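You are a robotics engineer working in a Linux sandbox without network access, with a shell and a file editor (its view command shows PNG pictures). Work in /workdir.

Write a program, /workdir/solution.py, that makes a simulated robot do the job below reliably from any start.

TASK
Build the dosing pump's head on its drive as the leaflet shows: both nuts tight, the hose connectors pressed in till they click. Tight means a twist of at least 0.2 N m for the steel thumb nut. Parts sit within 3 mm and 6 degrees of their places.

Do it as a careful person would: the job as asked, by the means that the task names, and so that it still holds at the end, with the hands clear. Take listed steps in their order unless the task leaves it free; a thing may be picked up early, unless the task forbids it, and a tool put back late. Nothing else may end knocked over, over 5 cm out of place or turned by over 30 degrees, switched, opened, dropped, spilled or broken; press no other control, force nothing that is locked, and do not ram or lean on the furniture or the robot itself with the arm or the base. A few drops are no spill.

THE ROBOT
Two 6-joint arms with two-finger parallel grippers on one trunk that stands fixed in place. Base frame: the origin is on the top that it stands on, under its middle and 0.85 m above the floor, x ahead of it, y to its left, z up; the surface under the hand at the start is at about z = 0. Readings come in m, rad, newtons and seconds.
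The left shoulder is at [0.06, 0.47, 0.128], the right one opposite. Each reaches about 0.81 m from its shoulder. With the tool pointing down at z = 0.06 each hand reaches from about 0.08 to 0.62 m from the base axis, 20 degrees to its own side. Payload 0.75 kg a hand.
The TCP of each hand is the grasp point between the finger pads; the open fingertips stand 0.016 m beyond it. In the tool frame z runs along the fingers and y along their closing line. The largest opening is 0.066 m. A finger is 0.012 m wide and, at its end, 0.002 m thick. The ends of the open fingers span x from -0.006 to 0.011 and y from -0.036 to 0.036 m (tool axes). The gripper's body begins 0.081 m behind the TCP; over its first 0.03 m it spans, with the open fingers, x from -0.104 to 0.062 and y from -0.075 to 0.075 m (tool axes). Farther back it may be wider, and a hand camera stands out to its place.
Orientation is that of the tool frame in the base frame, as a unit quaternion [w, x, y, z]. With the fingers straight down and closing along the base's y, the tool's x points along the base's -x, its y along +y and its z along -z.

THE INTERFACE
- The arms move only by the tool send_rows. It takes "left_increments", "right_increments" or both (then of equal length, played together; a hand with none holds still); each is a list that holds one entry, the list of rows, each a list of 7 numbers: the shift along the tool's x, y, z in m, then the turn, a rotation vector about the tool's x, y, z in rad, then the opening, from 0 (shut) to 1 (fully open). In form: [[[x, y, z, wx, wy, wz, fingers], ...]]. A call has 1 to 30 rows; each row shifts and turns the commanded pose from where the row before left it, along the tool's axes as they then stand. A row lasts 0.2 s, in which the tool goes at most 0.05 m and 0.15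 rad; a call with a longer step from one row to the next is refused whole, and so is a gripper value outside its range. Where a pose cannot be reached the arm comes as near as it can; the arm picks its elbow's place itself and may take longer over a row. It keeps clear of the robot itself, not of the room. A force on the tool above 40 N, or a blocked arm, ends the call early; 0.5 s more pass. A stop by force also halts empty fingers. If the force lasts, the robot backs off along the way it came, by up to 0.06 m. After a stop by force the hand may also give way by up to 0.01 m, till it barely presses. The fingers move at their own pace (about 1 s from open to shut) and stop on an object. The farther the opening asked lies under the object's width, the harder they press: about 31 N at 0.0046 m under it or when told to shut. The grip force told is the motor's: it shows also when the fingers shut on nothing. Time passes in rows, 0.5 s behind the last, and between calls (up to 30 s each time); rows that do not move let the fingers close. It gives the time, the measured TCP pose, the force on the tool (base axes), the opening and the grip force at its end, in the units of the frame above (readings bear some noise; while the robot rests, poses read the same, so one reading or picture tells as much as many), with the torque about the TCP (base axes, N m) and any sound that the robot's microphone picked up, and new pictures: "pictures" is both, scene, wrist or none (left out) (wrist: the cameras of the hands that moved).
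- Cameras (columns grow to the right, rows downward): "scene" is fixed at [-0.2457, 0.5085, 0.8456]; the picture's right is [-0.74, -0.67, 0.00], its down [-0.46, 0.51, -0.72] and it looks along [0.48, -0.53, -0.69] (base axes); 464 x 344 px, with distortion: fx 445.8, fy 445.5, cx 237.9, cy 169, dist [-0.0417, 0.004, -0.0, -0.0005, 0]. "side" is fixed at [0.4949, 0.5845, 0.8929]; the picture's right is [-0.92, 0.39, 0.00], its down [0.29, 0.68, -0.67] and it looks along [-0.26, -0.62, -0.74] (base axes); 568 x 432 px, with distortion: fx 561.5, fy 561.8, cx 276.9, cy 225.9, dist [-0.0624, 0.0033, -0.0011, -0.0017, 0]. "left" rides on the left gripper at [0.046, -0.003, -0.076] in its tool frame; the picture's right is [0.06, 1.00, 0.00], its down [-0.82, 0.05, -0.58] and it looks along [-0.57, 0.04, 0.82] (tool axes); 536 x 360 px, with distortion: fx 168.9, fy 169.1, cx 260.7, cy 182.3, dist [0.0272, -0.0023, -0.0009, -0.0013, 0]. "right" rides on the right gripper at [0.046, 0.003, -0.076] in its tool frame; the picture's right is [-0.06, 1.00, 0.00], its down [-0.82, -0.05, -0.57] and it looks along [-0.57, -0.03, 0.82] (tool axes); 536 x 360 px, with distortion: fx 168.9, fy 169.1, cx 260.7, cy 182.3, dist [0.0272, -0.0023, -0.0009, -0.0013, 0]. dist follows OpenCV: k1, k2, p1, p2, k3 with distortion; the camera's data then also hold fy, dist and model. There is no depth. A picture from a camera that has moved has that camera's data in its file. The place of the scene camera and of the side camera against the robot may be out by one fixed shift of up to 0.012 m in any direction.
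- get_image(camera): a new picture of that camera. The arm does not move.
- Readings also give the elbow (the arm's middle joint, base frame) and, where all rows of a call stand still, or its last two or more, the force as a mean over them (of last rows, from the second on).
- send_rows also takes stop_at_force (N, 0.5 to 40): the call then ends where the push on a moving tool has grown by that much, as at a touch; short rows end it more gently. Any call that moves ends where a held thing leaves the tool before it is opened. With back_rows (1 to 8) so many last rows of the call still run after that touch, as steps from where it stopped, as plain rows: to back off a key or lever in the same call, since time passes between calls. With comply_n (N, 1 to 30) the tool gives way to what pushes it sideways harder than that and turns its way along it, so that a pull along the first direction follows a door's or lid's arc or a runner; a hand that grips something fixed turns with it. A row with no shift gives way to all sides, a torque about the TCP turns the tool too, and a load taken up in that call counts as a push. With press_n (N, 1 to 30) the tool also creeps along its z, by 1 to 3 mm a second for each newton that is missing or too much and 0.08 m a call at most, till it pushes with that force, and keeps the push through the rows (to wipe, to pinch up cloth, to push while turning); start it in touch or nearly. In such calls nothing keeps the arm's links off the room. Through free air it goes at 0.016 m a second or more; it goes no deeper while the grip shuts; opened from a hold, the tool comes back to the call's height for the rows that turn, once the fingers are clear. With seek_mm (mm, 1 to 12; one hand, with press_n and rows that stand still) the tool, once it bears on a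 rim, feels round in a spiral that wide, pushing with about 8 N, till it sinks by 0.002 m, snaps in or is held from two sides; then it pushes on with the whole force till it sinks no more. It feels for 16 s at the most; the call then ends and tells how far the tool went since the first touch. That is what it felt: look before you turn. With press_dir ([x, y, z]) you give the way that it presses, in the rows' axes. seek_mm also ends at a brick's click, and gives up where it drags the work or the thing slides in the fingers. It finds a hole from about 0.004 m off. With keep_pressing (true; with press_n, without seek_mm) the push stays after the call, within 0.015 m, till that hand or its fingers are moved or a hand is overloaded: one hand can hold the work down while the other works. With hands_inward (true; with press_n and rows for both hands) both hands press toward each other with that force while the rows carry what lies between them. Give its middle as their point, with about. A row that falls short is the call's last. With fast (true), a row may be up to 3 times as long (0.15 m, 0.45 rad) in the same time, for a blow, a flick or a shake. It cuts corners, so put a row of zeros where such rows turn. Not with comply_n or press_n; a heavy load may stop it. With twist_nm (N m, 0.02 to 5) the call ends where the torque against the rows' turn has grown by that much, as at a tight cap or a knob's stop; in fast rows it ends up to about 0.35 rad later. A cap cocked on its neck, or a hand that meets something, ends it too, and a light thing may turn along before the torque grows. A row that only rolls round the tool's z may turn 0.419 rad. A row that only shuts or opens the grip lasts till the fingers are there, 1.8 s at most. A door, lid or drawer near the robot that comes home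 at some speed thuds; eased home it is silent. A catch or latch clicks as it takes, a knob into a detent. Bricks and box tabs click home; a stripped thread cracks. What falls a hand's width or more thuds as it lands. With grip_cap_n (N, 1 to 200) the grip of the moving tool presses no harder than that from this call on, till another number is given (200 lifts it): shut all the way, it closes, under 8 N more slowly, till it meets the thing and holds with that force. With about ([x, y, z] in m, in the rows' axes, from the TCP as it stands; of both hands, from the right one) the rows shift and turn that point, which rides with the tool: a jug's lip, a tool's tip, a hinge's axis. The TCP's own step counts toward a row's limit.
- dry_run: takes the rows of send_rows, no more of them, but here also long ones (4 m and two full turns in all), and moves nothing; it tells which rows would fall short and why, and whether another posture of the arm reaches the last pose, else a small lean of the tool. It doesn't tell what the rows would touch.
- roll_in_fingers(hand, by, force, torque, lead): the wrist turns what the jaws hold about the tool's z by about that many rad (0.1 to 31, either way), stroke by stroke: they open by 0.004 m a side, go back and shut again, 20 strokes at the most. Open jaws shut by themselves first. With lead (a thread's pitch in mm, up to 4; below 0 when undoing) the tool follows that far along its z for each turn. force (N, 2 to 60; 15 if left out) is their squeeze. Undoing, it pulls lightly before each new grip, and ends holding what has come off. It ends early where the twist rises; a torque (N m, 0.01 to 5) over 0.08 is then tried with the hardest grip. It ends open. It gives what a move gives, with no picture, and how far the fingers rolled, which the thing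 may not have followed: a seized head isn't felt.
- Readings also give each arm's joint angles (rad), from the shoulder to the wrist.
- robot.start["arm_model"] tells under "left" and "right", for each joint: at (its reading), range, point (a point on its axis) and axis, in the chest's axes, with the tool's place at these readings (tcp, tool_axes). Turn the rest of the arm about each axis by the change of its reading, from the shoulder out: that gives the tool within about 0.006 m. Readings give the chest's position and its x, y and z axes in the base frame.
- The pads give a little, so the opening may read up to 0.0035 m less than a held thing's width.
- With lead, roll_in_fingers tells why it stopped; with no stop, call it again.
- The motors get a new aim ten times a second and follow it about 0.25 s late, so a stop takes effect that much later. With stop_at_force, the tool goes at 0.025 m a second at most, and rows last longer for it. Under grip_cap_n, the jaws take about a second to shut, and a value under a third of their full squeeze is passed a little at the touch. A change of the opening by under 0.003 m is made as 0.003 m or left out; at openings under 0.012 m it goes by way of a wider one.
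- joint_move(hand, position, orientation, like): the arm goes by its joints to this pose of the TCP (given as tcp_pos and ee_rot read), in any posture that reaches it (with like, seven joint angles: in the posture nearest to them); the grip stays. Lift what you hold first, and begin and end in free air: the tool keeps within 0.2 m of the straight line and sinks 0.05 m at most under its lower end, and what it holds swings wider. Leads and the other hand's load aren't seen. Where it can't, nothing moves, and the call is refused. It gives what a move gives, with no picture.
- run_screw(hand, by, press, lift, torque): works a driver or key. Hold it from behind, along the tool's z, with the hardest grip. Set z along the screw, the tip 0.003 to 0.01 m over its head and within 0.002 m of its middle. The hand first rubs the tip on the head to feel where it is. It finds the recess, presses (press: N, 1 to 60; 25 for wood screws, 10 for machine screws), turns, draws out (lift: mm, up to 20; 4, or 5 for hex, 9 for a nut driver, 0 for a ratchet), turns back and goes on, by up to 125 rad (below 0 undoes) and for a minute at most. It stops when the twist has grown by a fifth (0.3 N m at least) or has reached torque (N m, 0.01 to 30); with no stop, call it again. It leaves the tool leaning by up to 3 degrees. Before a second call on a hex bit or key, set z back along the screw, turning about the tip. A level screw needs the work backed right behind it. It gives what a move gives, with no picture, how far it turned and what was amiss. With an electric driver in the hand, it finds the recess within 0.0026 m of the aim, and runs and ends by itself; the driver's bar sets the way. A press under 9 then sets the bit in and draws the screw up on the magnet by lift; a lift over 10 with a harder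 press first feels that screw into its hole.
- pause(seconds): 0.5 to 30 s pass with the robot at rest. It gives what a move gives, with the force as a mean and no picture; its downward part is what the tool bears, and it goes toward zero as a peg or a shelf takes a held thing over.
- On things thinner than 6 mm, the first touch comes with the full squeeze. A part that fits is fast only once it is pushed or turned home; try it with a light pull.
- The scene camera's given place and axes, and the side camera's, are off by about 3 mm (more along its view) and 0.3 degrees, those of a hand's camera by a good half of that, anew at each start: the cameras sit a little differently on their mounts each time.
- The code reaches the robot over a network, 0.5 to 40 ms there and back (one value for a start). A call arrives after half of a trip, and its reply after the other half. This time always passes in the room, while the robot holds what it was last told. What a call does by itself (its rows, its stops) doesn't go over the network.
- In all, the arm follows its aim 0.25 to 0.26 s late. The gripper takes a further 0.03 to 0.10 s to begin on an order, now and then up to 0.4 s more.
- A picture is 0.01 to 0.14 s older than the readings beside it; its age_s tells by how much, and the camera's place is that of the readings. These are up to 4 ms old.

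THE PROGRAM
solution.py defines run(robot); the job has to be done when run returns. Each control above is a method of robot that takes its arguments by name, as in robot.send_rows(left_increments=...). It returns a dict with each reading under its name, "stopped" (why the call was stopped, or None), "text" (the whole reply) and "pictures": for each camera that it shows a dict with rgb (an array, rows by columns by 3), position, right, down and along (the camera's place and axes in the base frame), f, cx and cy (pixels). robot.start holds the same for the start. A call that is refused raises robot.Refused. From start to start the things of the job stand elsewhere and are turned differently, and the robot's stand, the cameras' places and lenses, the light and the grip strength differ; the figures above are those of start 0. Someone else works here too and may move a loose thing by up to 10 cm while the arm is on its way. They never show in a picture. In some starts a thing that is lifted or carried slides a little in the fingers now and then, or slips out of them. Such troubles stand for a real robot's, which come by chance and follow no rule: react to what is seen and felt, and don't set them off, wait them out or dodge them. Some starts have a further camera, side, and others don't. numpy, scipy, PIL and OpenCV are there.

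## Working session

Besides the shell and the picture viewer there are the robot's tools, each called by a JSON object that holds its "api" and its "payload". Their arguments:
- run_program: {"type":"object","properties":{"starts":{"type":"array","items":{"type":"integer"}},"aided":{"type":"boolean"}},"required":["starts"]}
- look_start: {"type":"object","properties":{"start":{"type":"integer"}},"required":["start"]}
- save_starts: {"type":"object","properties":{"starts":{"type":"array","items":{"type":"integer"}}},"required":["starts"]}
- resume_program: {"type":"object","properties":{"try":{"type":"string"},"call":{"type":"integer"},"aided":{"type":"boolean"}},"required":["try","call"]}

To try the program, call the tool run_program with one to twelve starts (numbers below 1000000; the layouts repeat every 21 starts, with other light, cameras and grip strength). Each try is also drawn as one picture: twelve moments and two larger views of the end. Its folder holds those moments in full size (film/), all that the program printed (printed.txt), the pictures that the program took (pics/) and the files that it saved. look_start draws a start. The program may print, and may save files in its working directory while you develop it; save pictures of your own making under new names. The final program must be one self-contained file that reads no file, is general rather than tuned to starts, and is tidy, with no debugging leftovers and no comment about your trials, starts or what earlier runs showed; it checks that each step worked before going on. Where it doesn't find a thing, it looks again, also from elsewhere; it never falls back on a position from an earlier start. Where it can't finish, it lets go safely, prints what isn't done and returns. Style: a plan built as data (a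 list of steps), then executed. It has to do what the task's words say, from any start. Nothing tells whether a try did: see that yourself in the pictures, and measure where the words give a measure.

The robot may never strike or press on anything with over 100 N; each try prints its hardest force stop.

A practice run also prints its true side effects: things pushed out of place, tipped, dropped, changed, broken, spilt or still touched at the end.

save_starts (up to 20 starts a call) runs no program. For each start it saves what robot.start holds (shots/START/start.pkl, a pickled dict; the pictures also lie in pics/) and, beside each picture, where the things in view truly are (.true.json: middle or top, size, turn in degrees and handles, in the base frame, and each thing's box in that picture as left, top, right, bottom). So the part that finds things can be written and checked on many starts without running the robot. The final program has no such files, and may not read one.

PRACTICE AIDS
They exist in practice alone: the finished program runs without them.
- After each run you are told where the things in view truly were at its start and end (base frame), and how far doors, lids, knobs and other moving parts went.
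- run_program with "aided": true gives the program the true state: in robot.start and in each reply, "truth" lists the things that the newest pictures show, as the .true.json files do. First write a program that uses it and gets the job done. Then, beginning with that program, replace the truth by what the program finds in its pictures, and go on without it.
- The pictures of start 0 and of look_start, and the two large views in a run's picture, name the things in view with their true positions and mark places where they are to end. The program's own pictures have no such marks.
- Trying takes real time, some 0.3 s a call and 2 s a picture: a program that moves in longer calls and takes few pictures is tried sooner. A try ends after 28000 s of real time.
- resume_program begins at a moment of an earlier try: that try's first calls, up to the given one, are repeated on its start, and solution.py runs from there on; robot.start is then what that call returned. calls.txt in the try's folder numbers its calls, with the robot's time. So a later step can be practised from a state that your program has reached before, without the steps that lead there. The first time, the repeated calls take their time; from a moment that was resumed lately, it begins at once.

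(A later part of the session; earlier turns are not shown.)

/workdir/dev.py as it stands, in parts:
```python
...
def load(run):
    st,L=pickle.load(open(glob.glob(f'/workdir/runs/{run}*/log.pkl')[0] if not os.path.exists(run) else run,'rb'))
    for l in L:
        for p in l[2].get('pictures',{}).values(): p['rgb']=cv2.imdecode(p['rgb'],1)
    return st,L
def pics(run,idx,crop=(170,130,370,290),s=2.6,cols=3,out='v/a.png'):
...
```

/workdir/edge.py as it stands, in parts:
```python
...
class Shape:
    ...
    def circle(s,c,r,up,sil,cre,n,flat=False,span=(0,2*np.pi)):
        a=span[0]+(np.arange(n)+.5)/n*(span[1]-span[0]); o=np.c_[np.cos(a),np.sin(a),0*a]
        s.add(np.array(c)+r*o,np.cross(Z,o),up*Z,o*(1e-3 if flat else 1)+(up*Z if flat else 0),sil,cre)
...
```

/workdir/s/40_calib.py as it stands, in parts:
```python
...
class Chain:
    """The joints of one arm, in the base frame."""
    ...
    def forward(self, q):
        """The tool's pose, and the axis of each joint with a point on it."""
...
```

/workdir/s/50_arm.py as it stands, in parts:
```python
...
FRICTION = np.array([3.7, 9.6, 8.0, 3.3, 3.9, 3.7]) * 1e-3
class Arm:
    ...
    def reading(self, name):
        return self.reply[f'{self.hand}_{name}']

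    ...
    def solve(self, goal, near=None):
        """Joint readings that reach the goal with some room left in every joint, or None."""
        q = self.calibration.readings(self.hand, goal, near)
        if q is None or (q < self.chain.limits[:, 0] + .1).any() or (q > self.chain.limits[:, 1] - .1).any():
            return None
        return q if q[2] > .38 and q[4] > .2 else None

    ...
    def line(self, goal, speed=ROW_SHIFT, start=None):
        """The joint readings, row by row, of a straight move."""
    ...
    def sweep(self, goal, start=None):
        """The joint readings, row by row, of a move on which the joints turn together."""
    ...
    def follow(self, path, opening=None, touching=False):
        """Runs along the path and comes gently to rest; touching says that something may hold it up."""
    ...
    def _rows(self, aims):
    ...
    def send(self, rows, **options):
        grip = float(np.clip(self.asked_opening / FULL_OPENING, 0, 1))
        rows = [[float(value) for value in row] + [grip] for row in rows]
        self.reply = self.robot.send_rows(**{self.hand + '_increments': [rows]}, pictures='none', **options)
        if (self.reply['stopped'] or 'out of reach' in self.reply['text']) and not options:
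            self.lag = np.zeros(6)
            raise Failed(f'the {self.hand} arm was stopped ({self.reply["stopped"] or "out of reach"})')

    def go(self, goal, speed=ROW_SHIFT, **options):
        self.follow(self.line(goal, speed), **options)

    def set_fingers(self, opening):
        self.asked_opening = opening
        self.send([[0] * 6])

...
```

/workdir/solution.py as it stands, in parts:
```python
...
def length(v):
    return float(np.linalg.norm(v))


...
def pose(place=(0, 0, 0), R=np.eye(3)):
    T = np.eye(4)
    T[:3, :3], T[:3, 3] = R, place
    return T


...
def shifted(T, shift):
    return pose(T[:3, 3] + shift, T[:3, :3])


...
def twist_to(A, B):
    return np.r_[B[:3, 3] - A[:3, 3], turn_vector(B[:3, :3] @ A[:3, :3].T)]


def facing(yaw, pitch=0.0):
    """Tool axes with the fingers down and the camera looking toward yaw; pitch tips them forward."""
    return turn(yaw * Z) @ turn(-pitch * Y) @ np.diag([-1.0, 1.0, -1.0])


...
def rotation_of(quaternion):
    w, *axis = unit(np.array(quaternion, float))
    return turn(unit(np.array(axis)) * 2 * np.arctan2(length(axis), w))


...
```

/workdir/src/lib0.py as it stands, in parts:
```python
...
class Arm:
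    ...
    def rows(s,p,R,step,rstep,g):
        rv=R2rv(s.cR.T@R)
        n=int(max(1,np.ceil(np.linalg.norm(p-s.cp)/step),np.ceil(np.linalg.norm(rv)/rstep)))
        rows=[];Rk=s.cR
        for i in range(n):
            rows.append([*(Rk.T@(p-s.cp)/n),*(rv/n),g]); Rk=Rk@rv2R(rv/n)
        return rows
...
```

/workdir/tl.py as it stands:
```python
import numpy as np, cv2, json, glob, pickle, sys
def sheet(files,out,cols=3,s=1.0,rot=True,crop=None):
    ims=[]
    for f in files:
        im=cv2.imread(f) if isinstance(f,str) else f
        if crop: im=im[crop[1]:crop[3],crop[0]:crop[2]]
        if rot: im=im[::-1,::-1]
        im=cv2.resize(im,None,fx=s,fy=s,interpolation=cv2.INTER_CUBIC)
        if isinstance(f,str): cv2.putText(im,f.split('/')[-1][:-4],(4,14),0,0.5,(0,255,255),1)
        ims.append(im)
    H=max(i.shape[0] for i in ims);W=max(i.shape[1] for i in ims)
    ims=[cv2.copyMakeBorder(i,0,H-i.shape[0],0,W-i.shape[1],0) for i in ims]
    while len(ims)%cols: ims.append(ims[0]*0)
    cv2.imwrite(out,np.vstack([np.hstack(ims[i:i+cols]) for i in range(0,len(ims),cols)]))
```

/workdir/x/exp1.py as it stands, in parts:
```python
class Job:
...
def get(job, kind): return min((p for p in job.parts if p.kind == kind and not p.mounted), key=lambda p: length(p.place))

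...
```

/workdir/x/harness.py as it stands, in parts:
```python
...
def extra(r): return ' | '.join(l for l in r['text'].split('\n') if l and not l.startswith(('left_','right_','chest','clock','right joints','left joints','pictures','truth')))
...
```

```bash
cd /workdir; python - <<'E'
from dev import *
st,L=load('011_start4'); l=L[-1]; print(l[2]['text'][:900]); print(len(l[1]['right_increments'][0])); print(L[-2][2]['right_joint angles'], L[-1][2]['right_joint angles'])
print(np.array(st['arm_model']['right']['range']))
E
```

```text
clock: 205.4
left_tcp_pos: [0.3289, 0.3296, 0.2489]
left_ee_rot: [-0.001, 0.001, 1.0, -0.003]
left_force: [6.3, -3.6, 1.3]
left_wrist_torque: [-0.08, 0.02, 0.0]
left_opening: 0.0194
left_grasp_force: 0.0
left_joint angles: [0.476, -0.185, 0.0, 1.705, 0.009, 1.62, 0.473]
left_elbow: [0.063, 0.4681, 0.4339]
right_tcp_pos: [0.1951, 0.1253, 0.077]
right_ee_rot: [0.076, -0.584, 0.805, 0.077]
right_force: [-3.5, -16.7, -1.3]
right_wrist_torque: [-0.26, 0.09, 0.0]
right_opening: 0.0277
right_grasp_force: 0.1
right_joint angles: [1.342, 0.869, 0.0, 0.716, 0.017, 1.34, 0.084]
right_elbow: [0.1209, -0.2091, 0.2759]
right hand out of reach, approached as far as the arm can: row 16 (row 16: the arm would meet the robot's body; short by 0.014 m and 0.017 rad)
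right joints allow a turn about the tool's z of: [2.967, -2.967]
chest position: [-0.0001, 0.0001, 0.1281]
chest axes: [[1.0, 0.0, 0.0], [0.0, 
17
[0.307, -0.265, 0.0, 1.784, 0.033, 1.616, 0.332] [1.342, 0.869, 0.0, 0.716, 0.017, 1.34, 0.084]
[[-3.05  3.05]
 [-1.82  1.22]
 [ 0.    0.  ]
 [ 0.03  3.11]
 [-3.05  3.05]
 [-1.83  2.2 ]
 [-3.05  3.05]]
```

```bash
cd /workdir; python - <<'E'
from dev import *
pics('011_start9',[126,128,138,140,142,145],crop=(190,150,350,300),s=2.6,cols=3)
st,L=load('011_start9')
for i in range(138,145): print(i+1,L[i][0],L[i][2].get('right_opening'),L[i][2].get('right_grasp_force'),L[i][2].get('right_force'))
for l in L[135:147]:
    if 'truth' in l[2]: print([ (t['centre'],t['tilt']) for t in l[2]['truth'] if 'roller' in t['name']])
E
```

```text
139 send_rows 0.014 33.2 [-6.1, 6.2, 14.3]
140 get_image None None None
141 send_rows 0.014 33.0 [-2.2, 12.3, 9.5]
142 get_image None None None
143 send_rows 0.025 2.9 [-2.9, 7.1, 4.4]
144 send_rows 0.0241 0.1 [-3.5, -5.5, -4.0]
145 get_image None None None
[([0.351, -0.09, 0.089], 2), ([0.31, -0.09, 0.089], 2), ([0.331, -0.11, 0.089], 2), ([0.329, -0.067, 0.113], 2)]
[([0.351, -0.09, 0.089], 0), ([0.31, -0.091, 0.089], 0), ([0.331, -0.111, 0.089], 0), ([0.33, -0.07, 0.117], 2)]
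[([0.351, -0.09, 0.089], 0), ([0.31, -0.091, 0.089], 0), ([0.331, -0.111, 0.089], 0), ([0.33, -0.07, 0.117], 2)]
[([0.351, -0.091, 0.089], 3), ([0.31, -0.088, 0.089], 3), ([0.329, -0.11, 0.09], 3), ([0.332, -0.069, 0.088], 3)]
[([0.351, -0.091, 0.089], 3), ([0.31, -0.088, 0.089], 3), ([0.329, -0.11, 0.09], 3), ([0.332, -0.069, 0.088], 3)]
[([0.351, -0.091, 0.089], 2), ([0.31, -0.088, 0.089], 2), ([0.329, -0.11, 0.09], 2), ([0.333, -0.069, 0.088], 3)]
[([0.351, -0.091, 0.089], 2), ([0.31, -0.088, 0.089], 2), ([0.329, -0.11, 0.09], 2), ([0.333, -0.069, 0.088], 3)]
[([0.351, -0.092, 0.088], 1), ([0.311, -0.088, 0.089], 1), ([0.329, -0.11, 0.089], 1), ([0.333, -0.07, 0.089], 1)]
[([0.351, -0.092, 0.089], 0), ([0.31, -0.089, 0.089], 0), ([0.329, -0.111, 0.089], 0), ([0.37, -0.048, 0.077], 90)]
[([0.351, -0.092, 0.089], 0), ([0.31, -0.089, 0.089], 0), ([0.329, -0.111, 0.089], 0), ([0.37, -0.048, 0.077], 90)]
[([0.351, -0.092, 0.089], 0), ([0.31, -0.089, 0.089], 0), ([0.329, -0.111, 0.089], 0), ([0.37, -0.048, 0.077], 90)]
[([0.351, -0.092, 0.089], 0), ([0.31, -0.089, 0.089], 0), ([0.329, -0.111, 0.089], 0), ([0.37, -0.048, 0.077], 90)]
```

View /workdir/v/a.png

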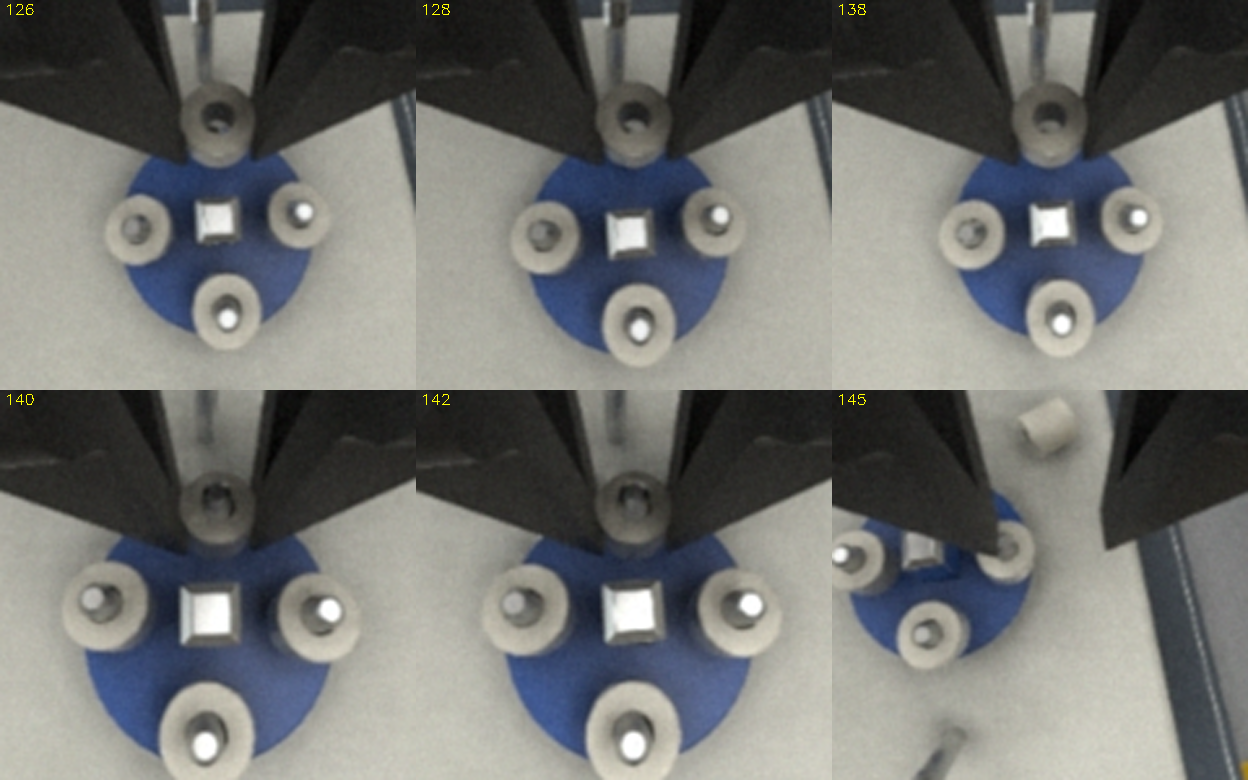

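```bash
cd /workdir; python - <<'E'
from dev import *
np.set_printoptions(precision=4)
st,L=load('011_start9')
for i in (136,138,140,142,143): 
    l=L[i]; print(i+1,l[2]['clock'],np.array(l[2]['right_tcp_pos'])*1000,l[2]['right_ee_rot'],l[2]['right_joint angles'],l[2]['right_force'],l[2]['right_wrist_torque'],{k:v for k,v in l[1].items() if 'incr' not in k}, [x for x in l[2]['text'].split('\n') if not x.startswith(('left','right_','chest','clock','truth'))])
print(np.array(L[143][1]['right_increments'][0]))
print(np.array(L[140][1]['right_increments'][0]))
E
```

```text
137 156.9 [334.6 -67.8 133. ] [-0.088, -0.688, 0.71, -0.123] [1.047, 0.667, 0.0, 0.916, -0.192, 1.796, -0.513] [-2.9, -5.5, -0.5] [0.17, -0.03, 0.0] {'pictures': 'none'} ["right joints allow a turn about the tool's z of: [3.491, -2.443]"]
139 176.1 [336.7 -67.  103.3] [0.086, 0.707, -0.692, 0.117] [1.044, 0.672, 0.0, 1.004, -0.185, 1.691, -0.552] [-6.1, 6.2, 14.3] [-0.25, 0.43, -0.14] {'pictures': 'none', 'press_n': 10, 'seek_mm': 3, 'press_dir': [-0.2636640841315139, 0.02594551744508738, 0.9642655655282917]} ["right joints allow a turn about the tool's z of: [3.491, -2.443]", 'the right tool went since the first touch: [0.0007, 0.0006, -0.0005]']
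141 177.2 [337.  -67.6 103.3] [-0.081, -0.69, 0.71, -0.114] [1.04, 0.665, 0.0, 1.014, -0.178, 1.682, -0.503] [-2.2, 12.3, 9.5] [-0.07, 0.19, -0.04] {'pictures': 'none'} ["right joints allow a turn about the tool's z of: [3.491, -2.443]"]
143 178.4 [342.8 -72.8 102.1] [-0.083, -0.682, 0.718, -0.114] [1.025, 0.665, 0.0, 1.019, -0.178, 1.682, -0.496] [-2.9, 7.1, 4.4] [-0.02, 0.18, -0.03] {'pictures': 'none'} ["right joints allow a turn about the tool's z of: [3.491, -2.443]"]
144 179.9 [366.5 -88.5 137.8] [-0.087, -0.664, 0.733, -0.12] [0.972, 0.667, 0.0, 0.897, -0.197, 1.803, -0.525] [-3.5, -5.5, -4.0] [0.24, -0.06, 0.05] {'pictures': 'none'} ["right joints allow a turn about the tool's z of: [3.491, -2.443]"]
[[ 0.0029 -0.0033 -0.0189  0.0104 -0.0106 -0.0063  0.3636]
 [ 0.0043 -0.0007 -0.0144 -0.0002  0.0003  0.0021  0.3636]
 [ 0.0018 -0.0003 -0.0063 -0.0026  0.0044  0.0004  0.3636]
 [ 0.001  -0.0001 -0.0031 -0.0014  0.0022  0.0002  0.3636]
 [ 0.0003 -0.     -0.001  -0.0005  0.0007  0.0001  0.3636]]
[[ 0.0035  0.0001 -0.0044 -0.002  -0.0118  0.0399  0.    ]
 [ 0.0005  0.0004 -0.0001 -0.0017 -0.0006  0.016   0.    ]
 [ 0.0002  0.0001 -0.     -0.0006 -0.0002  0.0053  0.    ]]
```

```bash
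cd /workdir
python - <<'E'
s=open('/workdir/s/50_arm.py').read()
s=s.replace('''    def set_fingers(''','''    def settle(self, goal, way=-Z):
        """Backs off and comes to the goal with each joint sliding as it will when the tool goes on
        along way. Friction then acts alike each time, and a correction comes out as it was asked."""
        q = self.line(goal)[-1]
        run_up = q - self.line(shifted(goal, -6 * way), start=q)[-1]
        run_up = np.where(run_up < -3e-4, -1, 1) * np.maximum(abs(run_up), 5e-3)
        self.follow([q - run_up, q - run_up, q - .3 * run_up, q])

    def set_fingers(''')
open('/workdir/s/50_arm.py','w').write(s)
E
cat > x/m3.py <<'E'
def main(robot):
    job = Job(robot); cal = job.calibration; rng = np.random.default_rng(int(1e4*abs(robot.start['pictures']['scene']['position'][0])))
    arm, left = job.arms['right'], job.arms['left']
    left.follow(left.sweep(left.solve(pose((330, 330, 250), facing(0)))))
    res = []
    for k in range(9):
        while True:
            goal = pose((rng.uniform(250, 400), rng.uniform(-200, -30), rng.uniform(160, 175)), facing(rng.uniform(-1, 2.5), rng.choice([0, .25, -.25, .7, -.7])))
            if arm.solve(goal) is not None: break
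        far = arm.solve(pose((rng.uniform(200, 400), rng.uniform(-400, -200), 230), facing(0)))
        arm.follow(arm.sweep(far)); arm.follow(arm.sweep(arm.solve(shifted(goal, 20 * Z))) + arm.line(goal, 15, arm.solve(shifted(goal, 20 * Z))))
        qg = arm.solve(goal); es = [twist_to(arm.tool, goal)[:3]]; qs = [qg - arm.q]
        for i in range(4):
            arm.settle(goal); es.append(twist_to(arm.tool, goal)[:3]); qs.append(qg - arm.q)
        down = shifted(arm.tool, -8 * Z); qd = arm.solve(down); arm.go(down, 4); es.append(twist_to(arm.tool, down)[:3]); qs.append(qd - arm.q)
        res.append((qg, es, qs)); print(np.array([length(e[:2]) for e in es]), np.array([e[2] for e in es]))
    probes = []
    if rng.random() < 2:
        arm.follow(arm.sweep(arm.solve(pose((300, -250, 230), facing(0)))))
        T = pose(1000 * np.array(arm.reading('tcp_pos')), rotation_of(arm.reading('ee_rot')))
        for i in range(110):
            goal = pose((rng.uniform(20, 330), rng.uniform(-300, 200), 20), facing(rng.uniform(-1.5, 3), rng.uniform(-.7, .7) * (i % 2)))
            q = arm.solve(goal)
            if q is None: continue
            up = shifted(goal, 100 * Z); rows = []
            for a, b in ((T, up), (up, goal)):
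                t = twist_to(a, b); rows.append([*map(float, t[:3] @ a[:3, :3] / 1000), *map(float, t[3:] @ a[:3, :3]), 1.0])
            try: text = extra(robot.dry_run(right_increments=[rows]))
            except robot.Refused as e: text = 'refused ' + str(e)
            probes.append((goal, q, text))
    pickle.dump((res, probes), open('res.pkl', 'wb'))
E
cat s/[0-9]*.py x/harness.py x/exp1.py x/m3.py > solution.py
```

```text
(no output)
```

{"api": "run_program", "payload": {"starts": [4,9,12], "aided": true}}

```text
start 4: the program ran to its end; ended at 130 s after 160 calls; force stops 0; side effects: none; picture: runs/012_start4/film.png
truly, at the start (base frame, m): pump drive middle [0.325, -0.09, 0.067], turned -90.0 degrees; pump rotor middle [0.408, -0.218, 0.025], turned 14.0 degrees; pump roller middle [0.352, -0.312, 0.017], turned -118.0 degrees; pump roller middle [0.465, -0.059, 0.009], turned 25.0 degrees; pump roller middle [0.32, -0.199, 0.017], turned -160.0 degrees; pump roller middle [0.317, -0.379, 0.017], turned -136.0 degrees; rotor disc middle [0.412, -0.318, 0.013], turned 85.0 degrees; tube cassette middle [0.393, 0.135, 0.038], turned -62.0 degrees; pump cover middle [0.187, 0.14, 0.021], turned 60.0 degrees; steel thumb nut middle [0.165, -0.189, 0.008], turned 145.0 degrees; hose connector middle [0.274, -0.366, 0.015], turned -4.0 degrees; steel thumb nut middle [0.177, -0.031, 0.011], turned 126.0 degrees; hose connector middle [0.271, -0.322, 0.015], turned 25.0 degrees; water bottle cap middle [0.52, 0.49, 0.164], turned -85.0 degrees; small beaker middle [0.39, 0.495, 0.034], turned -120.0 degrees; lab beaker middle [0.38, 0.39, 0.048], turned -70.0 degrees
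truly, at the end (base frame, m): pump drive middle [0.325, -0.09, 0.067], turned -90.0 degrees; pump rotor middle [0.408, -0.218, 0.025], turned 14.0 degrees; pump roller middle [0.352, -0.312, 0.017], turned -118.0 degrees; pump roller middle [0.465, -0.059, 0.009], turned 25.0 degrees; pump roller middle [0.32, -0.199, 0.017], turned -160.0 degrees; pump roller middle [0.317, -0.379, 0.017], turned -136.0 degrees; rotor disc middle [0.412, -0.318, 0.013], turned 85.0 degrees; tube cassette middle [0.393, 0.135, 0.038], turned -62.0 degrees; pump cover middle [0.187, 0.14, 0.021], turned 60.0 degrees; steel thumb nut middle [0.165, -0.189, 0.008], turned 145.0 degrees; hose connector middle [0.274, -0.366, 0.015], turned -4.0 degrees; steel thumb nut middle [0.177, -0.031, 0.011], turned 126.0 degrees; hose connector middle [0.271, -0.322, 0.015], turned 25.0 degrees; tube stopper middle [0.221, 0.457, 0.107], turned -93.0 degrees; lab beaker middle [0.38, 0.39, 0.048], turned -70.0 degrees; tube stopper middle [0.222, 0.481, 0.107], turned -90.0 degrees
[0.8  1.09 1.85 0.5  0.23 1.11] [ 0.65  1.5   2.98 -0.47  0.72 -0.13]
[2.02 1.91 2.85 2.13 1.88 0.93] [-1.01 -0.44 -0.45 -0.37  0.89 -0.27]
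[4.82 1.45 2.15 1.4  1.99 0.73] [-13.17   4.93   7.02   0.83   2.04  -1.71]
[1.58 1.24 1.54 1.8  1.78 1.71] [ 0.96 -0.19 -1.34 -0.13 -1.17  0.58]
[1.68 2.01 1.36 0.81 0.61 0.02] [ 1.82  1.52  1.67  0.48 -1.32 -0.82]
[2.72 1.9  0.37 1.87 2.26 0.3 ] [-2.38  0.29  1.41  0.96  3.52  0.24]
[2.78 0.78 2.63 1.2  2.   0.55] [-2.96 -0.36  0.87  0.12 -0.5   0.7 ]
[1.9  0.8  1.1  0.77 0.45 1.13] [-5.86  4.    1.93  0.8   0.08 -1.7 ]
[1.92 2.2  1.7  1.   1.1  0.83] [-0.87  1.64  0.01  1.06 -1.46 -0.62]
real 177 in calls 177 pictures 0 0

start 9: the program ran to its end; ended at 120 s after 59 calls; force stops 0; side effects: none; picture: runs/012_start9/film.png
truly, at the start (base frame, m): pump drive middle [0.325, -0.09, 0.067], turned -90.0 degrees; pump rotor middle [0.486, -0.367, 0.017], turned -171.0 degrees; pump roller middle [0.387, -0.196, 0.017], turned 125.0 degrees; pump roller middle [0.487, -0.306, 0.009], turned 89.0 degrees; pump roller middle [0.302, -0.227, 0.017], turned 35.0 degrees; pump roller middle [0.466, -0.138, 0.009], turned -16.0 degrees; rotor disc middle [0.389, -0.251, 0.013], turned -1.0 degrees; tube cassette middle [0.396, 0.116, 0.038], turned -85.0 degrees; pump cover middle [0.251, 0.057, 0.021], turned 17.0 degrees; steel thumb nut middle [0.162, -0.129, 0.008], turned 24.0 degrees; hose connector middle [0.234, -0.032, 0.015], turned 82.0 degrees; steel thumb nut middle [0.223, -0.078, 0.016], turned -3.0 degrees; hose connector middle [0.188, -0.212, 0.015], turned 159.0 degrees; water bottle cap middle [0.52, 0.49, 0.164], turned -85.0 degrees; small beaker middle [0.39, 0.495, 0.034], turned -120.0 degrees; lab beaker middle [0.38, 0.39, 0.048], turned -70.0 degrees
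truly, at the end (base frame, m): pump drive middle [0.325, -0.09, 0.067], turned -90.0 degrees; pump rotor middle [0.486, -0.367, 0.017], turned -171.0 degrees; pump roller middle [0.387, -0.196, 0.017], turned 125.0 degrees; pump roller middle [0.487, -0.306, 0.009], turned 89.0 degrees; pump roller middle [0.302, -0.227, 0.017], turned 35.0 degrees; pump roller middle [0.466, -0.138, 0.009], turned -16.0 degrees; rotor disc middle [0.389, -0.251, 0.013], turned -1.0 degrees; tube cassette middle [0.396, 0.116, 0.038], turned -85.0 degrees; pump cover middle [0.251, 0.057, 0.021], turned 17.0 degrees; steel thumb nut middle [0.162, -0.129, 0.008], turned 24.0 degrees; hose connector middle [0.234, -0.032, 0.015], turned 82.0 degrees; steel thumb nut middle [0.223, -0.078, 0.016], turned -3.0 degrees; hose connector middle [0.188, -0.212, 0.015], turned 159.0 degrees; pump kit board middle [0.31, -0.09, 0.01], turned -90.0 degrees; tube stopper middle [0.221, 0.457, 0.107], turned -93.0 degrees; lab beaker middle [0.38, 0.39, 0.048], turned -70.0 degrees
[3.72 0.36 0.63 1.32 0.65 0.96] [-0.04  1.61  1.42  3.3  -1.59 -0.14]
[2.06 2.24 0.7  1.15 2.17 0.14] [ 1.79 -0.24  1.15 -0.13 -0.47 -0.13]
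[1.76 3.39 1.23 2.81 0.93 0.15] [ 0.44 -0.45  0.84  1.42 -1.12 -0.42]
[1.22 0.9  1.02 1.24 1.48 1.25] [-1.49  1.08 -0.05  1.55  2.91  0.33]
[2.21 0.41 2.76 0.26 1.12 0.37] [-12.46   7.6    4.86   0.6    1.12  -2.11]
[1.54 1.57 0.44 0.23 0.48 1.01] [-0.64 -0.88  0.54  1.47  0.72  0.98]
[3.63 1.1  3.31 0.97 1.37 0.43] [ 2.45  1.29  0.79 -0.89  0.62 -0.21]
[2.48 2.13 0.82 0.98 0.8  1.12] [ 0.18 -1.09  1.56 -1.26  1.62 -0.86]
Traceback (most recent call last):
  File "solution.py", line 1053, in run
    try: main(r)
         ~~~~^^^
  File "solution.py", line 1243, in main
    arm.follow(arm.sweep(far)); arm.follow(arm.sweep(arm.solve(shifted(goal, 20 * Z))) + arm.line(goal, 15, arm.solve(shifted(goal, 20 * Z))))
                                ~~~~~~~~~~^^^^^^^^^^^^^^^^^^^^^^^^^^^^^^^^^^^^^^^^^^^^^^^^^^^^^^^^^^^^^^^^^^^^^^^^^^^^^^^^^^^^^^^^^^^^^^^^^^^^
  File "solution.py", line 767, in follow
    self.send(rows[first:first + 30])
    ~~~~~~~~~^^^^^^^^^^^^^^^^^^^^^^^^
  File "solution.py", line 790, in send
    raise Failed(f'the {self.hand} arm was stopped ({self.reply["stopped"] or "out of reach"})')
<run_path>.Failed: the right arm was stopped (out of reach)
real 152 in calls 151 pictures 0 0

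start 12: the program ran to its end; ended at 117 s after 156 calls; force stops 0; side effects: none; picture: runs/012_start12/film.png
truly, at the start (base frame, m): pump drive middle [0.31, -0.058, 0.067], turned -92.0 degrees; pump rotor middle [0.38, -0.199, 0.025], turned -169.0 degrees; pump roller middle [0.458, -0.117, 0.009], turned -28.0 degrees; pump roller middle [0.467, -0.359, 0.009], turned 155.0 degrees; pump roller middle [0.459, -0.18, 0.009], turned 10.0 degrees; pump roller middle [0.303, -0.319, 0.017], turned -71.0 degrees; rotor disc middle [0.383, -0.31, 0.013], turned 101.0 degrees; tube cassette middle [0.389, 0.12, 0.038], turned -115.0 degrees; pump cover middle [0.187, 0.157, 0.021], turned -154.0 degrees; steel thumb nut middle [0.178, 0.031, 0.016], turned 124.0 degrees; hose connector middle [0.181, -0.38, 0.008], turned -129.0 degrees; steel thumb nut middle [0.319, -0.431, 0.008], turned 126.0 degrees; hose connector middle [0.208, -0.234, 0.015], turned -36.0 degrees; water bottle cap middle [0.52, 0.49, 0.164], turned -85.0 degrees; small beaker middle [0.39, 0.495, 0.034], turned -120.0 degrees; lab beaker middle [0.38, 0.39, 0.048], turned -70.0 degrees
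truly, at the end (base frame, m): pump drive middle [0.31, -0.058, 0.067], turned -92.0 degrees; pump rotor middle [0.38, -0.199, 0.025], turned -169.0 degrees; pump roller middle [0.458, -0.117, 0.009], turned -28.0 degrees; pump roller middle [0.467, -0.359, 0.009], turned 155.0 degrees; pump roller middle [0.459, -0.18, 0.009], turned 10.0 degrees; pump roller middle [0.303, -0.319, 0.017], turned -71.0 degrees; rotor disc middle [0.383, -0.31, 0.013], turned 101.0 degrees; tube cassette middle [0.389, 0.12, 0.038], turned -115.0 degrees; pump cover middle [0.187, 0.157, 0.021], turned -154.0 degrees; steel thumb nut middle [0.178, 0.031, 0.016], turned 124.0 degrees; hose connector middle [0.181, -0.38, 0.008], turned -129.0 degrees; steel thumb nut middle [0.319, -0.431, 0.008], turned 126.0 degrees; hose connector middle [0.208, -0.234, 0.015], turned -36.0 degrees; tube stopper middle [0.22, 0.457, 0.107], turned -95.0 degrees; lab beaker middle [0.38, 0.39, 0.048], turned -70.0 degrees; tube stopper middle [0.222, 0.482, 0.107], turned -90.0 degrees
[0.89 1.63 0.31 0.23 0.19 1.06] [ 0.36  1.25 -0.02 -0.04  0.26  0.6 ]
[1.47 0.97 0.18 1.19 1.56 1.28] [ 0.21 -0.48 -0.32 -0.85  0.    0.03]
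[0.29 0.5  0.36 0.17 0.31 1.  ] [ 0.57 -0.1  -0.05 -0.28 -0.06  0.29]
[0.61 1.72 0.32 0.41 0.27 0.95] [-0.63  0.94 -0.37 -1.28  0.4   0.47]
[0.86 1.38 0.4  1.65 1.5  0.8 ] [-0.33  0.1  -0.42 -0.52  0.32  0.34]
[0.77 1.56 0.32 0.47 1.05 0.45] [-0.66  0.62 -0.28  0.46  1.56  0.71]
[0.91 0.84 0.61 1.15 1.41 1.05] [-1.34  0.01  0.16  0.61 -0.45 -0.54]
[2.43 0.55 0.61 0.82 1.93 0.4 ] [ 1.94 -0.84  0.05  1.05  1.33  1.29]
[3.22 4.18 0.6  1.19 1.11 1.02] [ 1.1   2.02  0.53 -1.06  0.49 -1.74]
real 172 in calls 171 pictures 0 0
```

```bash
cd /workdir; python - <<'E'
from dev import *
np.set_printoptions(precision=1)
res,pr=pickle.load(open('runs/012_start4/res.pkl','rb'))
for qg,es,qs in res[:5]:
    print('q',qg.round(2).tolist()); print(np.array(qs).T*1e3)
import re,collections
for run in ('012_start4','012_start12'):
  res,pr=pickle.load(open(f'runs/{run}/res.pkl','rb'))
  print(collections.Counter(re.sub(r'[-\d.]+','#',t)[:150] for g,q,t in pr).most_common(6))
st,L=load('012_start9'); print([x for x in L[-1][2]['text'].split('\n') if 'reach' in x], L[-1][2]['right_joint angles'])
E
```

```text
q [0.84, 0.11, 1.63, -0.0, 1.41, -0.67]
[[-0.9  4.1 -2.9  1.1  1.1 -2. ]
 [ 3.2 -2.8 -2.8 -0.8 -0.8  2.6]
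 [-6.4 -1.4 -6.4  2.6 -1.4 -3. ]
 [ 1.5 -2.5 -3.5 -0.5 -2.5  0. ]
 [ 4.7  1.7  8.7 -5.3  2.7  0.4]
 [ 8.4 -0.6  3.4 -3.6  6.4 -1.1]]
q [0.83, 0.01, 1.93, 0.66, 0.76, -1.1]
[[-3.7 -5.7 -5.7 -5.7 -1.7 -2. ]
 [-1.5  5.5 -1.5  2.5 -4.5  0.8]
 [ 5.1 -6.9  5.1 -1.9  2.1 -1.4]
 [ 0.2 -0.8  4.2  2.2 -6.8 -3.4]
 [-4.2  9.8 -8.2  2.8 -4.2  3.4]
 [-2.4 -1.4 -2.4 -4.4  7.6  1.9]]
q [1.0, 0.57, 0.96, 0.0, 1.61, 1.58]
[[ -7.5   1.5  -2.5   3.5  -2.5  -0. ]
 [ 24.9 -15.1 -15.1  -0.1   6.9  -0.7]
 [  1.4   9.4   2.4  -2.6 -18.6   6.8]
 [ -4.2  -1.2  -4.2  -2.2  -2.2  -0. ]
 [ -2.4  -4.4  -2.4   0.6  13.6  -3.1]
 [  0.9  -3.1  -5.1   1.9  -1.1  -0.1]]
q [0.56, 0.11, 1.8, 0.73, 1.28, -1.75]
[[-2.7  5.3 -2.7 -2.7 -2.7 -4. ]
 [-4.3  1.7  1.7 -4.3  6.7 -2.1]
 [ 1.  -4.   1.   5.  -6.   0.5]
 [-3.6 -5.6 -3.6 -2.6 -3.6 -0.6]
 [ 1.3 -0.7  2.3 -0.7  4.3 -0.8]
 [-1.6  9.4 -4.6 -3.6  3.4 -4. ]]
q [1.13, 0.32, 1.33, -0.0, 1.5, -0.66]
[[ -1.8  -2.8  -1.8   0.2   0.2  -0. ]
 [  3.5   3.5   0.5  -1.5   0.5   0.3]
 [-11.3 -10.3  -6.3   0.7   3.7   2.3]
 [  1.5  -2.5  -2.5  -2.5   1.5  -0. ]
 [  5.4   7.4   5.4   2.4  -1.6  -2.6]
 [  2.9  -5.1  -2.1   1.9   1.9   0.1]]
[('every row is in reach', 57), ("right hand would fall short: row #, # (row #: the arm would meet the robot's body; short by # m and # rad; no clear posture reaches the last pose from", 38)]
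[('every row is in reach', 53), ("right hand would fall short: row #, # (row #: the arm would meet the robot's body; short by # m and # rad; no clear posture reaches the last pose from", 33), ('right hand would fall short: row #, # (row #: the arm is stretched; short by # m and # rad; another posture of the arm reaches the last pose)', 2), ("right hand would fall short: row # (row #: the arm would meet the robot's body; short by # m and # rad; another posture of the arm reaches the last po", 1), ("right hand would fall short: row #, # (row #: the arm would meet the robot's body; short by # m and # rad; another posture of the arm reaches the last", 1), ("right hand would fall short: row # (row #: the arm would meet the robot's body; short by # m and # rad; no clear posture reaches the last pose from he", 1)]
["right hand out of reach, approached as far as the arm can: row 19 (row 19: the arm would meet the robot's body; short by 0.017 m and 0.122 rad)"] [1.34, 0.588, 0.0, 0.99, -0.595, 1.897, -1.045]
```

```bash
cd /workdir; python - <<'E'
from dev import *
import re
st,L=load('012_start4'); ch=Chain(st,'right'); rows=[]
for run in ('012_start4','012_start12'):
  res,pr=pickle.load(open(f'runs/{run}/res.pkl','rb'))
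  for g,q,t in pr:
    m=re.search(r'fall short: row ([\d, ]+) \(row (\d)',t); bad=m and 'body' in t
    T,ax,pt=ch.forward(q); rows.append((bool(bad),g[0,3],g[1,3],*q,*pt[2],*pt[4],m.group(1) if m else '',t))
im=np.full((800,800,3),255,np.uint8)
for r in rows:
    for k,(ox,P) in enumerate(((0,r[1:3]),)):
        u=(int(400-P[1]*1.2),int(700-P[0]*1.6)); w=(int(400-r[13]*1.2),int(700-r[12]*1.6))
        c=(0,0,255) if r[0] else (0,160,0); cv2.line(im,u,w,c,1); cv2.circle(im,w,4,c,-1)
cv2.circle(im,(400,700),8,(0,0,0),-1); cv2.imwrite('v/a.png',im)
bad=sorted(r[3] for r in rows if r[0]); ok=sorted(r[3] for r in rows if not r[0]); print('waist bad',np.array(bad[:12]),'ok',np.array(ok[-12:]))
for r in [r for r in rows if r[0]][:4]: print(r[-1][:330])
E
```

```text
waist bad [1.2  1.33 1.33 1.35 1.36 1.36 1.36 1.37 1.37 1.37 1.38 1.4 ] ok [1.28 1.29 1.29 1.29 1.29 1.3  1.3  1.31 1.32 1.33 1.33 1.33]
right hand would fall short: row 1, 2 (row 1: the arm would meet the robot's body; short by 0.051 m and 0.14 rad; no clear posture reaches the last pose from here; it does with the tool turned by [-0.035, 0.262, -0.035] rad about the base axes)
right hand would fall short: row 1, 2 (row 1: the arm would meet the robot's body; short by 0.11 m and 0.698 rad; no clear posture reaches the last pose from here; it does with the tool turned by [0.157, 0.506, 0.0] rad about the base axes)
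right hand would fall short: row 1, 2 (row 1: the arm would meet the robot's body; short by 0.061 m and 0.175 rad; no clear posture reaches the last pose from here; it does with the tool turned by [0.0, 0.262, 0.0] rad about the base axes)
right hand would fall short: row 1, 2 (row 1: the arm would meet the robot's body; short by 0.237 m and 0.663 rad; no clear posture reaches the last pose from here)
```

View /workdir/v/a.png

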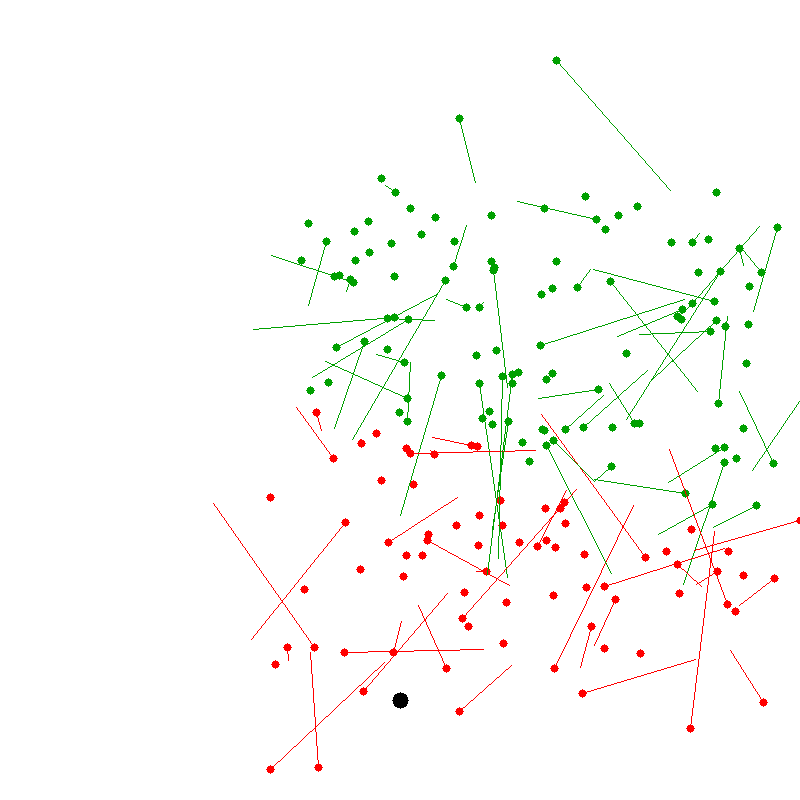

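```bash
cd /workdir
sed -i 's/return q if q\[2\] > .38 and q\[4\] > .2 else None/return q if q[0] < 1.29 and q[2] > .38 and q[4] > .2 else None/' s/50_arm.py
cat > x/m3.py <<'E'
def main(robot):
    job = Job(robot); cal = job.calibration
    arm, left = job.arms['right'], job.arms['left']
    left.follow(left.sweep(left.solve(pose((330, 330, 250), facing(0)))))
    arm.follow(arm.sweep(arm.solve(pose((330, -90, 170), facing(.5)))))
    aim = [arm.q + arm.lag]; res = {}
    def move(name, steps):
        aims = [aim[0]] + [aim[0] + s for s in steps]; aim[0] = aims[-1]
        arm.send(arm._rows([arm.chain.forward(a)[0] for a in aims])); res.setdefault(name, []).append((aim[0].copy(), arm.q))
    e = np.ones(6) * 1e-3
    move('prep', [10 * e, 20 * e, 30 * e])
    for i in range(14): move('ramp', [1.5 * e])
    arm.reply = robot.pause(seconds=5); res['ramp'].append((aim[0].copy(), arm.q))
    b = 2 * FRICTION * 1e3 + 8
    for i in range(6): move('quick', [-b * e, -b * e, -2 * e, 0 * e, 0 * e])
    for i in range(6): move('slow', [-b * e, -b * e, -8 * e, -6 * e, -4 * e, -2 * e, -e, 0 * e])
    for i in range(6): move('far', [-(b + 20) * e, -(b + 20) * e, -20 * e, -12 * e, -6 * e, -2 * e, 0 * e])
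    for i in range(8): move('quick+', [-b * e, -b * e, -1 * e, 1 * e, 1 * e])
    for i in range(8): move('slow+', [-b * e, -b * e, -7 * e, -5 * e, -3 * e, -1 * e, 0 * e, e])
    for i in range(26): move('back', [-2 * e])
    pickle.dump(res, open('res.pkl', 'wb'))
E
cat s/[0-9]*.py x/harness.py x/exp1.py x/m3.py > solution.py
```

```text
(no output)
```

{"api": "run_program", "payload": {"starts": [4,12], "aided": true}}

```text
start 4: the program ran to its end; ended at 104 s after 78 calls; force stops 0; side effects: none; picture: runs/013_start4/film.png
truly, at the start (base frame, m): pump drive middle [0.325, -0.09, 0.067], turned -90.0 degrees; pump rotor middle [0.408, -0.218, 0.025], turned 14.0 degrees; pump roller middle [0.352, -0.312, 0.017], turned -118.0 degrees; pump roller middle [0.465, -0.059, 0.009], turned 25.0 degrees; pump roller middle [0.32, -0.199, 0.017], turned -160.0 degrees; pump roller middle [0.317, -0.379, 0.017], turned -136.0 degrees; rotor disc middle [0.412, -0.318, 0.013], turned 85.0 degrees; tube cassette middle [0.393, 0.135, 0.038], turned -62.0 degrees; pump cover middle [0.187, 0.14, 0.021], turned 60.0 degrees; steel thumb nut middle [0.165, -0.189, 0.008], turned 145.0 degrees; hose connector middle [0.274, -0.366, 0.015], turned -4.0 degrees; steel thumb nut middle [0.177, -0.031, 0.011], turned 126.0 degrees; hose connector middle [0.271, -0.322, 0.015], turned 25.0 degrees; water bottle cap middle [0.52, 0.49, 0.164], turned -85.0 degrees; small beaker middle [0.39, 0.495, 0.034], turned -120.0 degrees; lab beaker middle [0.38, 0.39, 0.048], turned -70.0 degrees
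truly, at the end (base frame, m): pump drive middle [0.325, -0.09, 0.067], turned -90.0 degrees; pump rotor middle [0.408, -0.218, 0.025], turned 14.0 degrees; pump roller middle [0.352, -0.312, 0.017], turned -118.0 degrees; pump roller middle [0.465, -0.059, 0.009], turned 25.0 degrees; pump roller middle [0.32, -0.199, 0.017], turned -160.0 degrees; pump roller middle [0.317, -0.379, 0.017], turned -136.0 degrees; rotor disc middle [0.412, -0.318, 0.013], turned 85.0 degrees; tube cassette middle [0.393, 0.135, 0.038], turned -62.0 degrees; pump cover middle [0.187, 0.14, 0.021], turned 60.0 degrees; steel thumb nut middle [0.165, -0.189, 0.008], turned 145.0 degrees; hose connector middle [0.274, -0.366, 0.015], turned -4.0 degrees; steel thumb nut middle [0.177, -0.031, 0.011], turned 126.0 degrees; hose connector middle [0.271, -0.322, 0.015], turned 25.0 degrees; pump kit board middle [0.31, -0.09, 0.01], turned -90.0 degrees; tube stopper middle [0.221, 0.457, 0.107], turned -93.0 degrees; lab beaker middle [0.38, 0.39, 0.048], turned -70.0 degrees
real 126 in calls 126 pictures 0 0

start 12: the program ran to its end; ended at 102 s after 78 calls; force stops 0; side effects: none; picture: runs/013_start12/film.png
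truly, at the start (base frame, m): pump drive middle [0.31, -0.058, 0.067], turned -92.0 degrees; pump rotor middle [0.38, -0.199, 0.025], turned -169.0 degrees; pump roller middle [0.458, -0.117, 0.009], turned -28.0 degrees; pump roller middle [0.467, -0.359, 0.009], turned 155.0 degrees; pump roller middle [0.459, -0.18, 0.009], turned 10.0 degrees; pump roller middle [0.303, -0.319, 0.017], turned -71.0 degrees; rotor disc middle [0.383, -0.31, 0.013], turned 101.0 degrees; tube cassette middle [0.389, 0.12, 0.038], turned -115.0 degrees; pump cover middle [0.187, 0.157, 0.021], turned -154.0 degrees; steel thumb nut middle [0.178, 0.031, 0.016], turned 124.0 degrees; hose connector middle [0.181, -0.38, 0.008], turned -129.0 degrees; steel thumb nut middle [0.319, -0.431, 0.008], turned 126.0 degrees; hose connector middle [0.208, -0.234, 0.015], turned -36.0 degrees; water bottle cap middle [0.52, 0.49, 0.164], turned -85.0 degrees; small beaker middle [0.39, 0.495, 0.034], turned -120.0 degrees; lab beaker middle [0.38, 0.39, 0.048], turned -70.0 degrees
truly, at the end (base frame, m): pump drive middle [0.315, -0.061, 0.067], turned -89.0 degrees; pump rotor middle [0.38, -0.199, 0.025], turned -169.0 degrees; pump roller middle [0.458, -0.117, 0.009], turned -28.0 degrees; pump roller middle [0.467, -0.359, 0.009], turned 155.0 degrees; pump roller middle [0.459, -0.18, 0.009], turned 10.0 degrees; pump roller middle [0.303, -0.319, 0.017], turned -71.0 degrees; rotor disc middle [0.383, -0.31, 0.013], turned 101.0 degrees; tube cassette middle [0.389, 0.12, 0.038], turned -115.0 degrees; pump cover middle [0.187, 0.157, 0.021], turned -154.0 degrees; steel thumb nut middle [0.178, 0.031, 0.016], turned 124.0 degrees; hose connector middle [0.181, -0.38, 0.008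], turned -129.0 degrees; steel thumb nut middle [0.319, -0.431, 0.008], turned 126.0 degrees; hose connector middle [0.208, -0.234, 0.015], turned -36.0 degrees; pump kit board middle [0.295, -0.058, 0.01], turned -92.0 degrees; tube stopper middle [0.22, 0.457, 0.107], turned -95.0 degrees; lab beaker middle [0.38, 0.39, 0.048], turned -70.0 degrees
real 133 in calls 133 pictures 0 0
```

```bash
cd /workdir; python - <<'E'
from dev import *
np.set_printoptions(precision=0,linewidth=220)
for run in ('013_start4','013_start12'):
    res=pickle.load(open(f'runs/{run}/res.pkl','rb')); q0=res['prep'][0][1]; print(run)
    for j in range(6):
        print(j,' | '.join(k+' '+' '.join('%.0f'%((q[j]-q0[j])*1e3) for a,q in v) for k,v in res.items() if k!='prep'))
E
```

```text
013_start4
0 ramp 0 2 4 4 7 7 7 11 14 14 16 16 18 18 19 | quick 19 19 18 21 18 18 | slow 18 18 19 19 18 19 | far 18 14 16 18 18 19 | quick+ 19 19 21 18 23 23 23 28 | slow+ 25 30 30 30 32 32 35 35 | back 35 35 35 33 32 30 28 25 21 21 19 18 14 12 11 9 9 5 5 2 -3 -3 -5 -7 -10 -12
1 ramp 2 3 3 3 10 10 14 14 14 19 19 19 21 21 23 | quick 21 21 21 19 19 17 | slow 14 17 17 19 19 19 | far 14 10 16 9 9 14 | quick+ 14 12 14 12 17 14 14 16 | slow+ 21 19 19 24 23 17 21 23 | back 23 23 23 23 23 23 23 23 23 23 23 23 23 21 19 19 14 14 10 9 7 5 2 0 0 -5
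2 ramp 9 9 18 19 19 19 19 19 21 21 25 26 26 32 33 | quick 33 30 39 42 32 40 | slow 39 46 37 39 37 47 | far 46 46 42 51 46 40 | quick+ 44 40 49 47 44 49 59 51 | slow+ 49 58 58 56 70 66 63 65 | back 66 66 65 65 59 59 58 54 54 54 54 52 46 44 44 37 37 35 35 35 33 33 33 32 25 25
3 ramp 1 1 1 5 5 8 14 12 12 12 15 21 21 21 21 | quick 19 22 22 22 22 22 | slow 19 22 21 19 21 21 | far 21 22 22 21 19 19 | quick+ 22 26 26 26 28 29 28 28 | slow+ 31 31 31 35 35 35 36 38 | back 38 36 35 35 29 28 28 26 24 22 21 17 15 10 10 8 3 3 -2 -2 -2 -4 -6 -9 -9 -13
4 ramp 0 2 2 0 6 6 11 11 11 16 16 16 23 23 21 | quick 14 18 11 13 16 16 | slow 14 16 14 13 11 9 | far 9 6 11 4 7 13 | quick+ 13 18 18 14 18 20 11 21 | slow+ 21 20 20 25 18 20 25 23 | back 25 27 23 23 27 23 21 16 16 14 14 9 9 2 0 4 -3 -1 -7 -7 -14 -15 -17 -17 -17 -24
5 ramp 0 4 6 6 9 9 9 14 16 18 18 18 21 21 21 | quick 21 23 20 23 18 21 | slow 21 20 21 21 21 21 | far 20 14 16 20 20 23 | quick+ 21 21 25 20 21 21 23 28 | slow+ 25 34 35 32 34 35 37 39 | back 39 41 34 30 30 30 28 25 21 21 18 18 14 13 11 9 9 6 6 4 -5 -5 -7 -8 -10 -10
013_start12
0 ramp 0 2 4 7 7 7 7 7 9 14 16 16 16 20 20 | quick 21 21 23 21 20 18 | slow 20 20 20 20 20 20 | far 21 18 20 20 18 16 | quick+ 21 21 23 23 25 27 27 30 | slow+ 30 32 30 30 35 34 34 37 | back 37 37 35 34 34 32 30 27 23 20 20 18 14 14 13 11 7 2 2 2 2 0 0 0 0 -12
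1 ramp 2 2 4 4 4 4 4 4 4 14 14 16 16 21 23 | quick 21 21 20 18 18 18 | slow 20 14 14 16 16 14 | far 13 14 14 13 11 11 | quick+ 14 14 14 16 16 14 14 14 | slow+ 20 20 20 18 18 20 25 21 | back 25 25 25 25 25 25 25 25 25 25 23 23 23 23 23 18 18 18 16 11 11 9 9 6 6 -8
2 ramp 2 5 9 14 16 17 17 16 17 16 24 24 26 26 26 | quick 24 24 30 28 35 28 | slow 31 31 31 30 33 38 | far 38 31 35 33 35 37 | quick+ 35 40 37 35 42 45 47 45 | slow+ 45 52 50 56 54 57 56 59 | back 59 59 59 57 57 56 52 50 50 50 50 42 35 33 33 33 31 28 26 26 26 24 24 24 24 24
3 ramp 0 5 5 5 11 11 9 9 9 16 16 23 23 23 23 | quick 19 21 21 21 25 23 | slow 23 19 23 19 21 23 | far 23 23 21 21 21 21 | quick+ 23 21 23 25 25 26 26 28 | slow+ 30 33 32 35 30 35 35 37 | back 37 35 35 33 30 28 26 25 25 25 18 18 14 11 11 9 9 7 4 2 2 2 2 0 0 -10
4 ramp 0 0 0 0 0 0 0 5 5 14 14 16 16 21 23 | quick 18 18 14 16 11 21 | slow 19 14 14 16 18 18 | far 12 14 9 12 12 11 | quick+ 14 12 16 18 16 16 16 19 | slow+ 21 16 21 21 21 23 32 30 | back 32 32 26 26 25 21 21 19 9 9 9 9 11 11 7 0 0 -2 -2 -9 -9 -10 -10 -12 -12 -24
5 ramp 3 3 7 8 10 10 10 10 10 15 19 19 19 24 24 | quick 26 21 22 22 21 21 | slow 24 24 24 19 22 19 | far 24 21 24 22 22 22 | quick+ 24 24 24 24 26 28 28 31 | slow+ 33 35 31 35 36 36 40 40 | back 40 40 35 33 31 28 26 26 21 17 17 15 12 12 8 10 8 1 1 -2 -2 1 3 7 7 -13
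```

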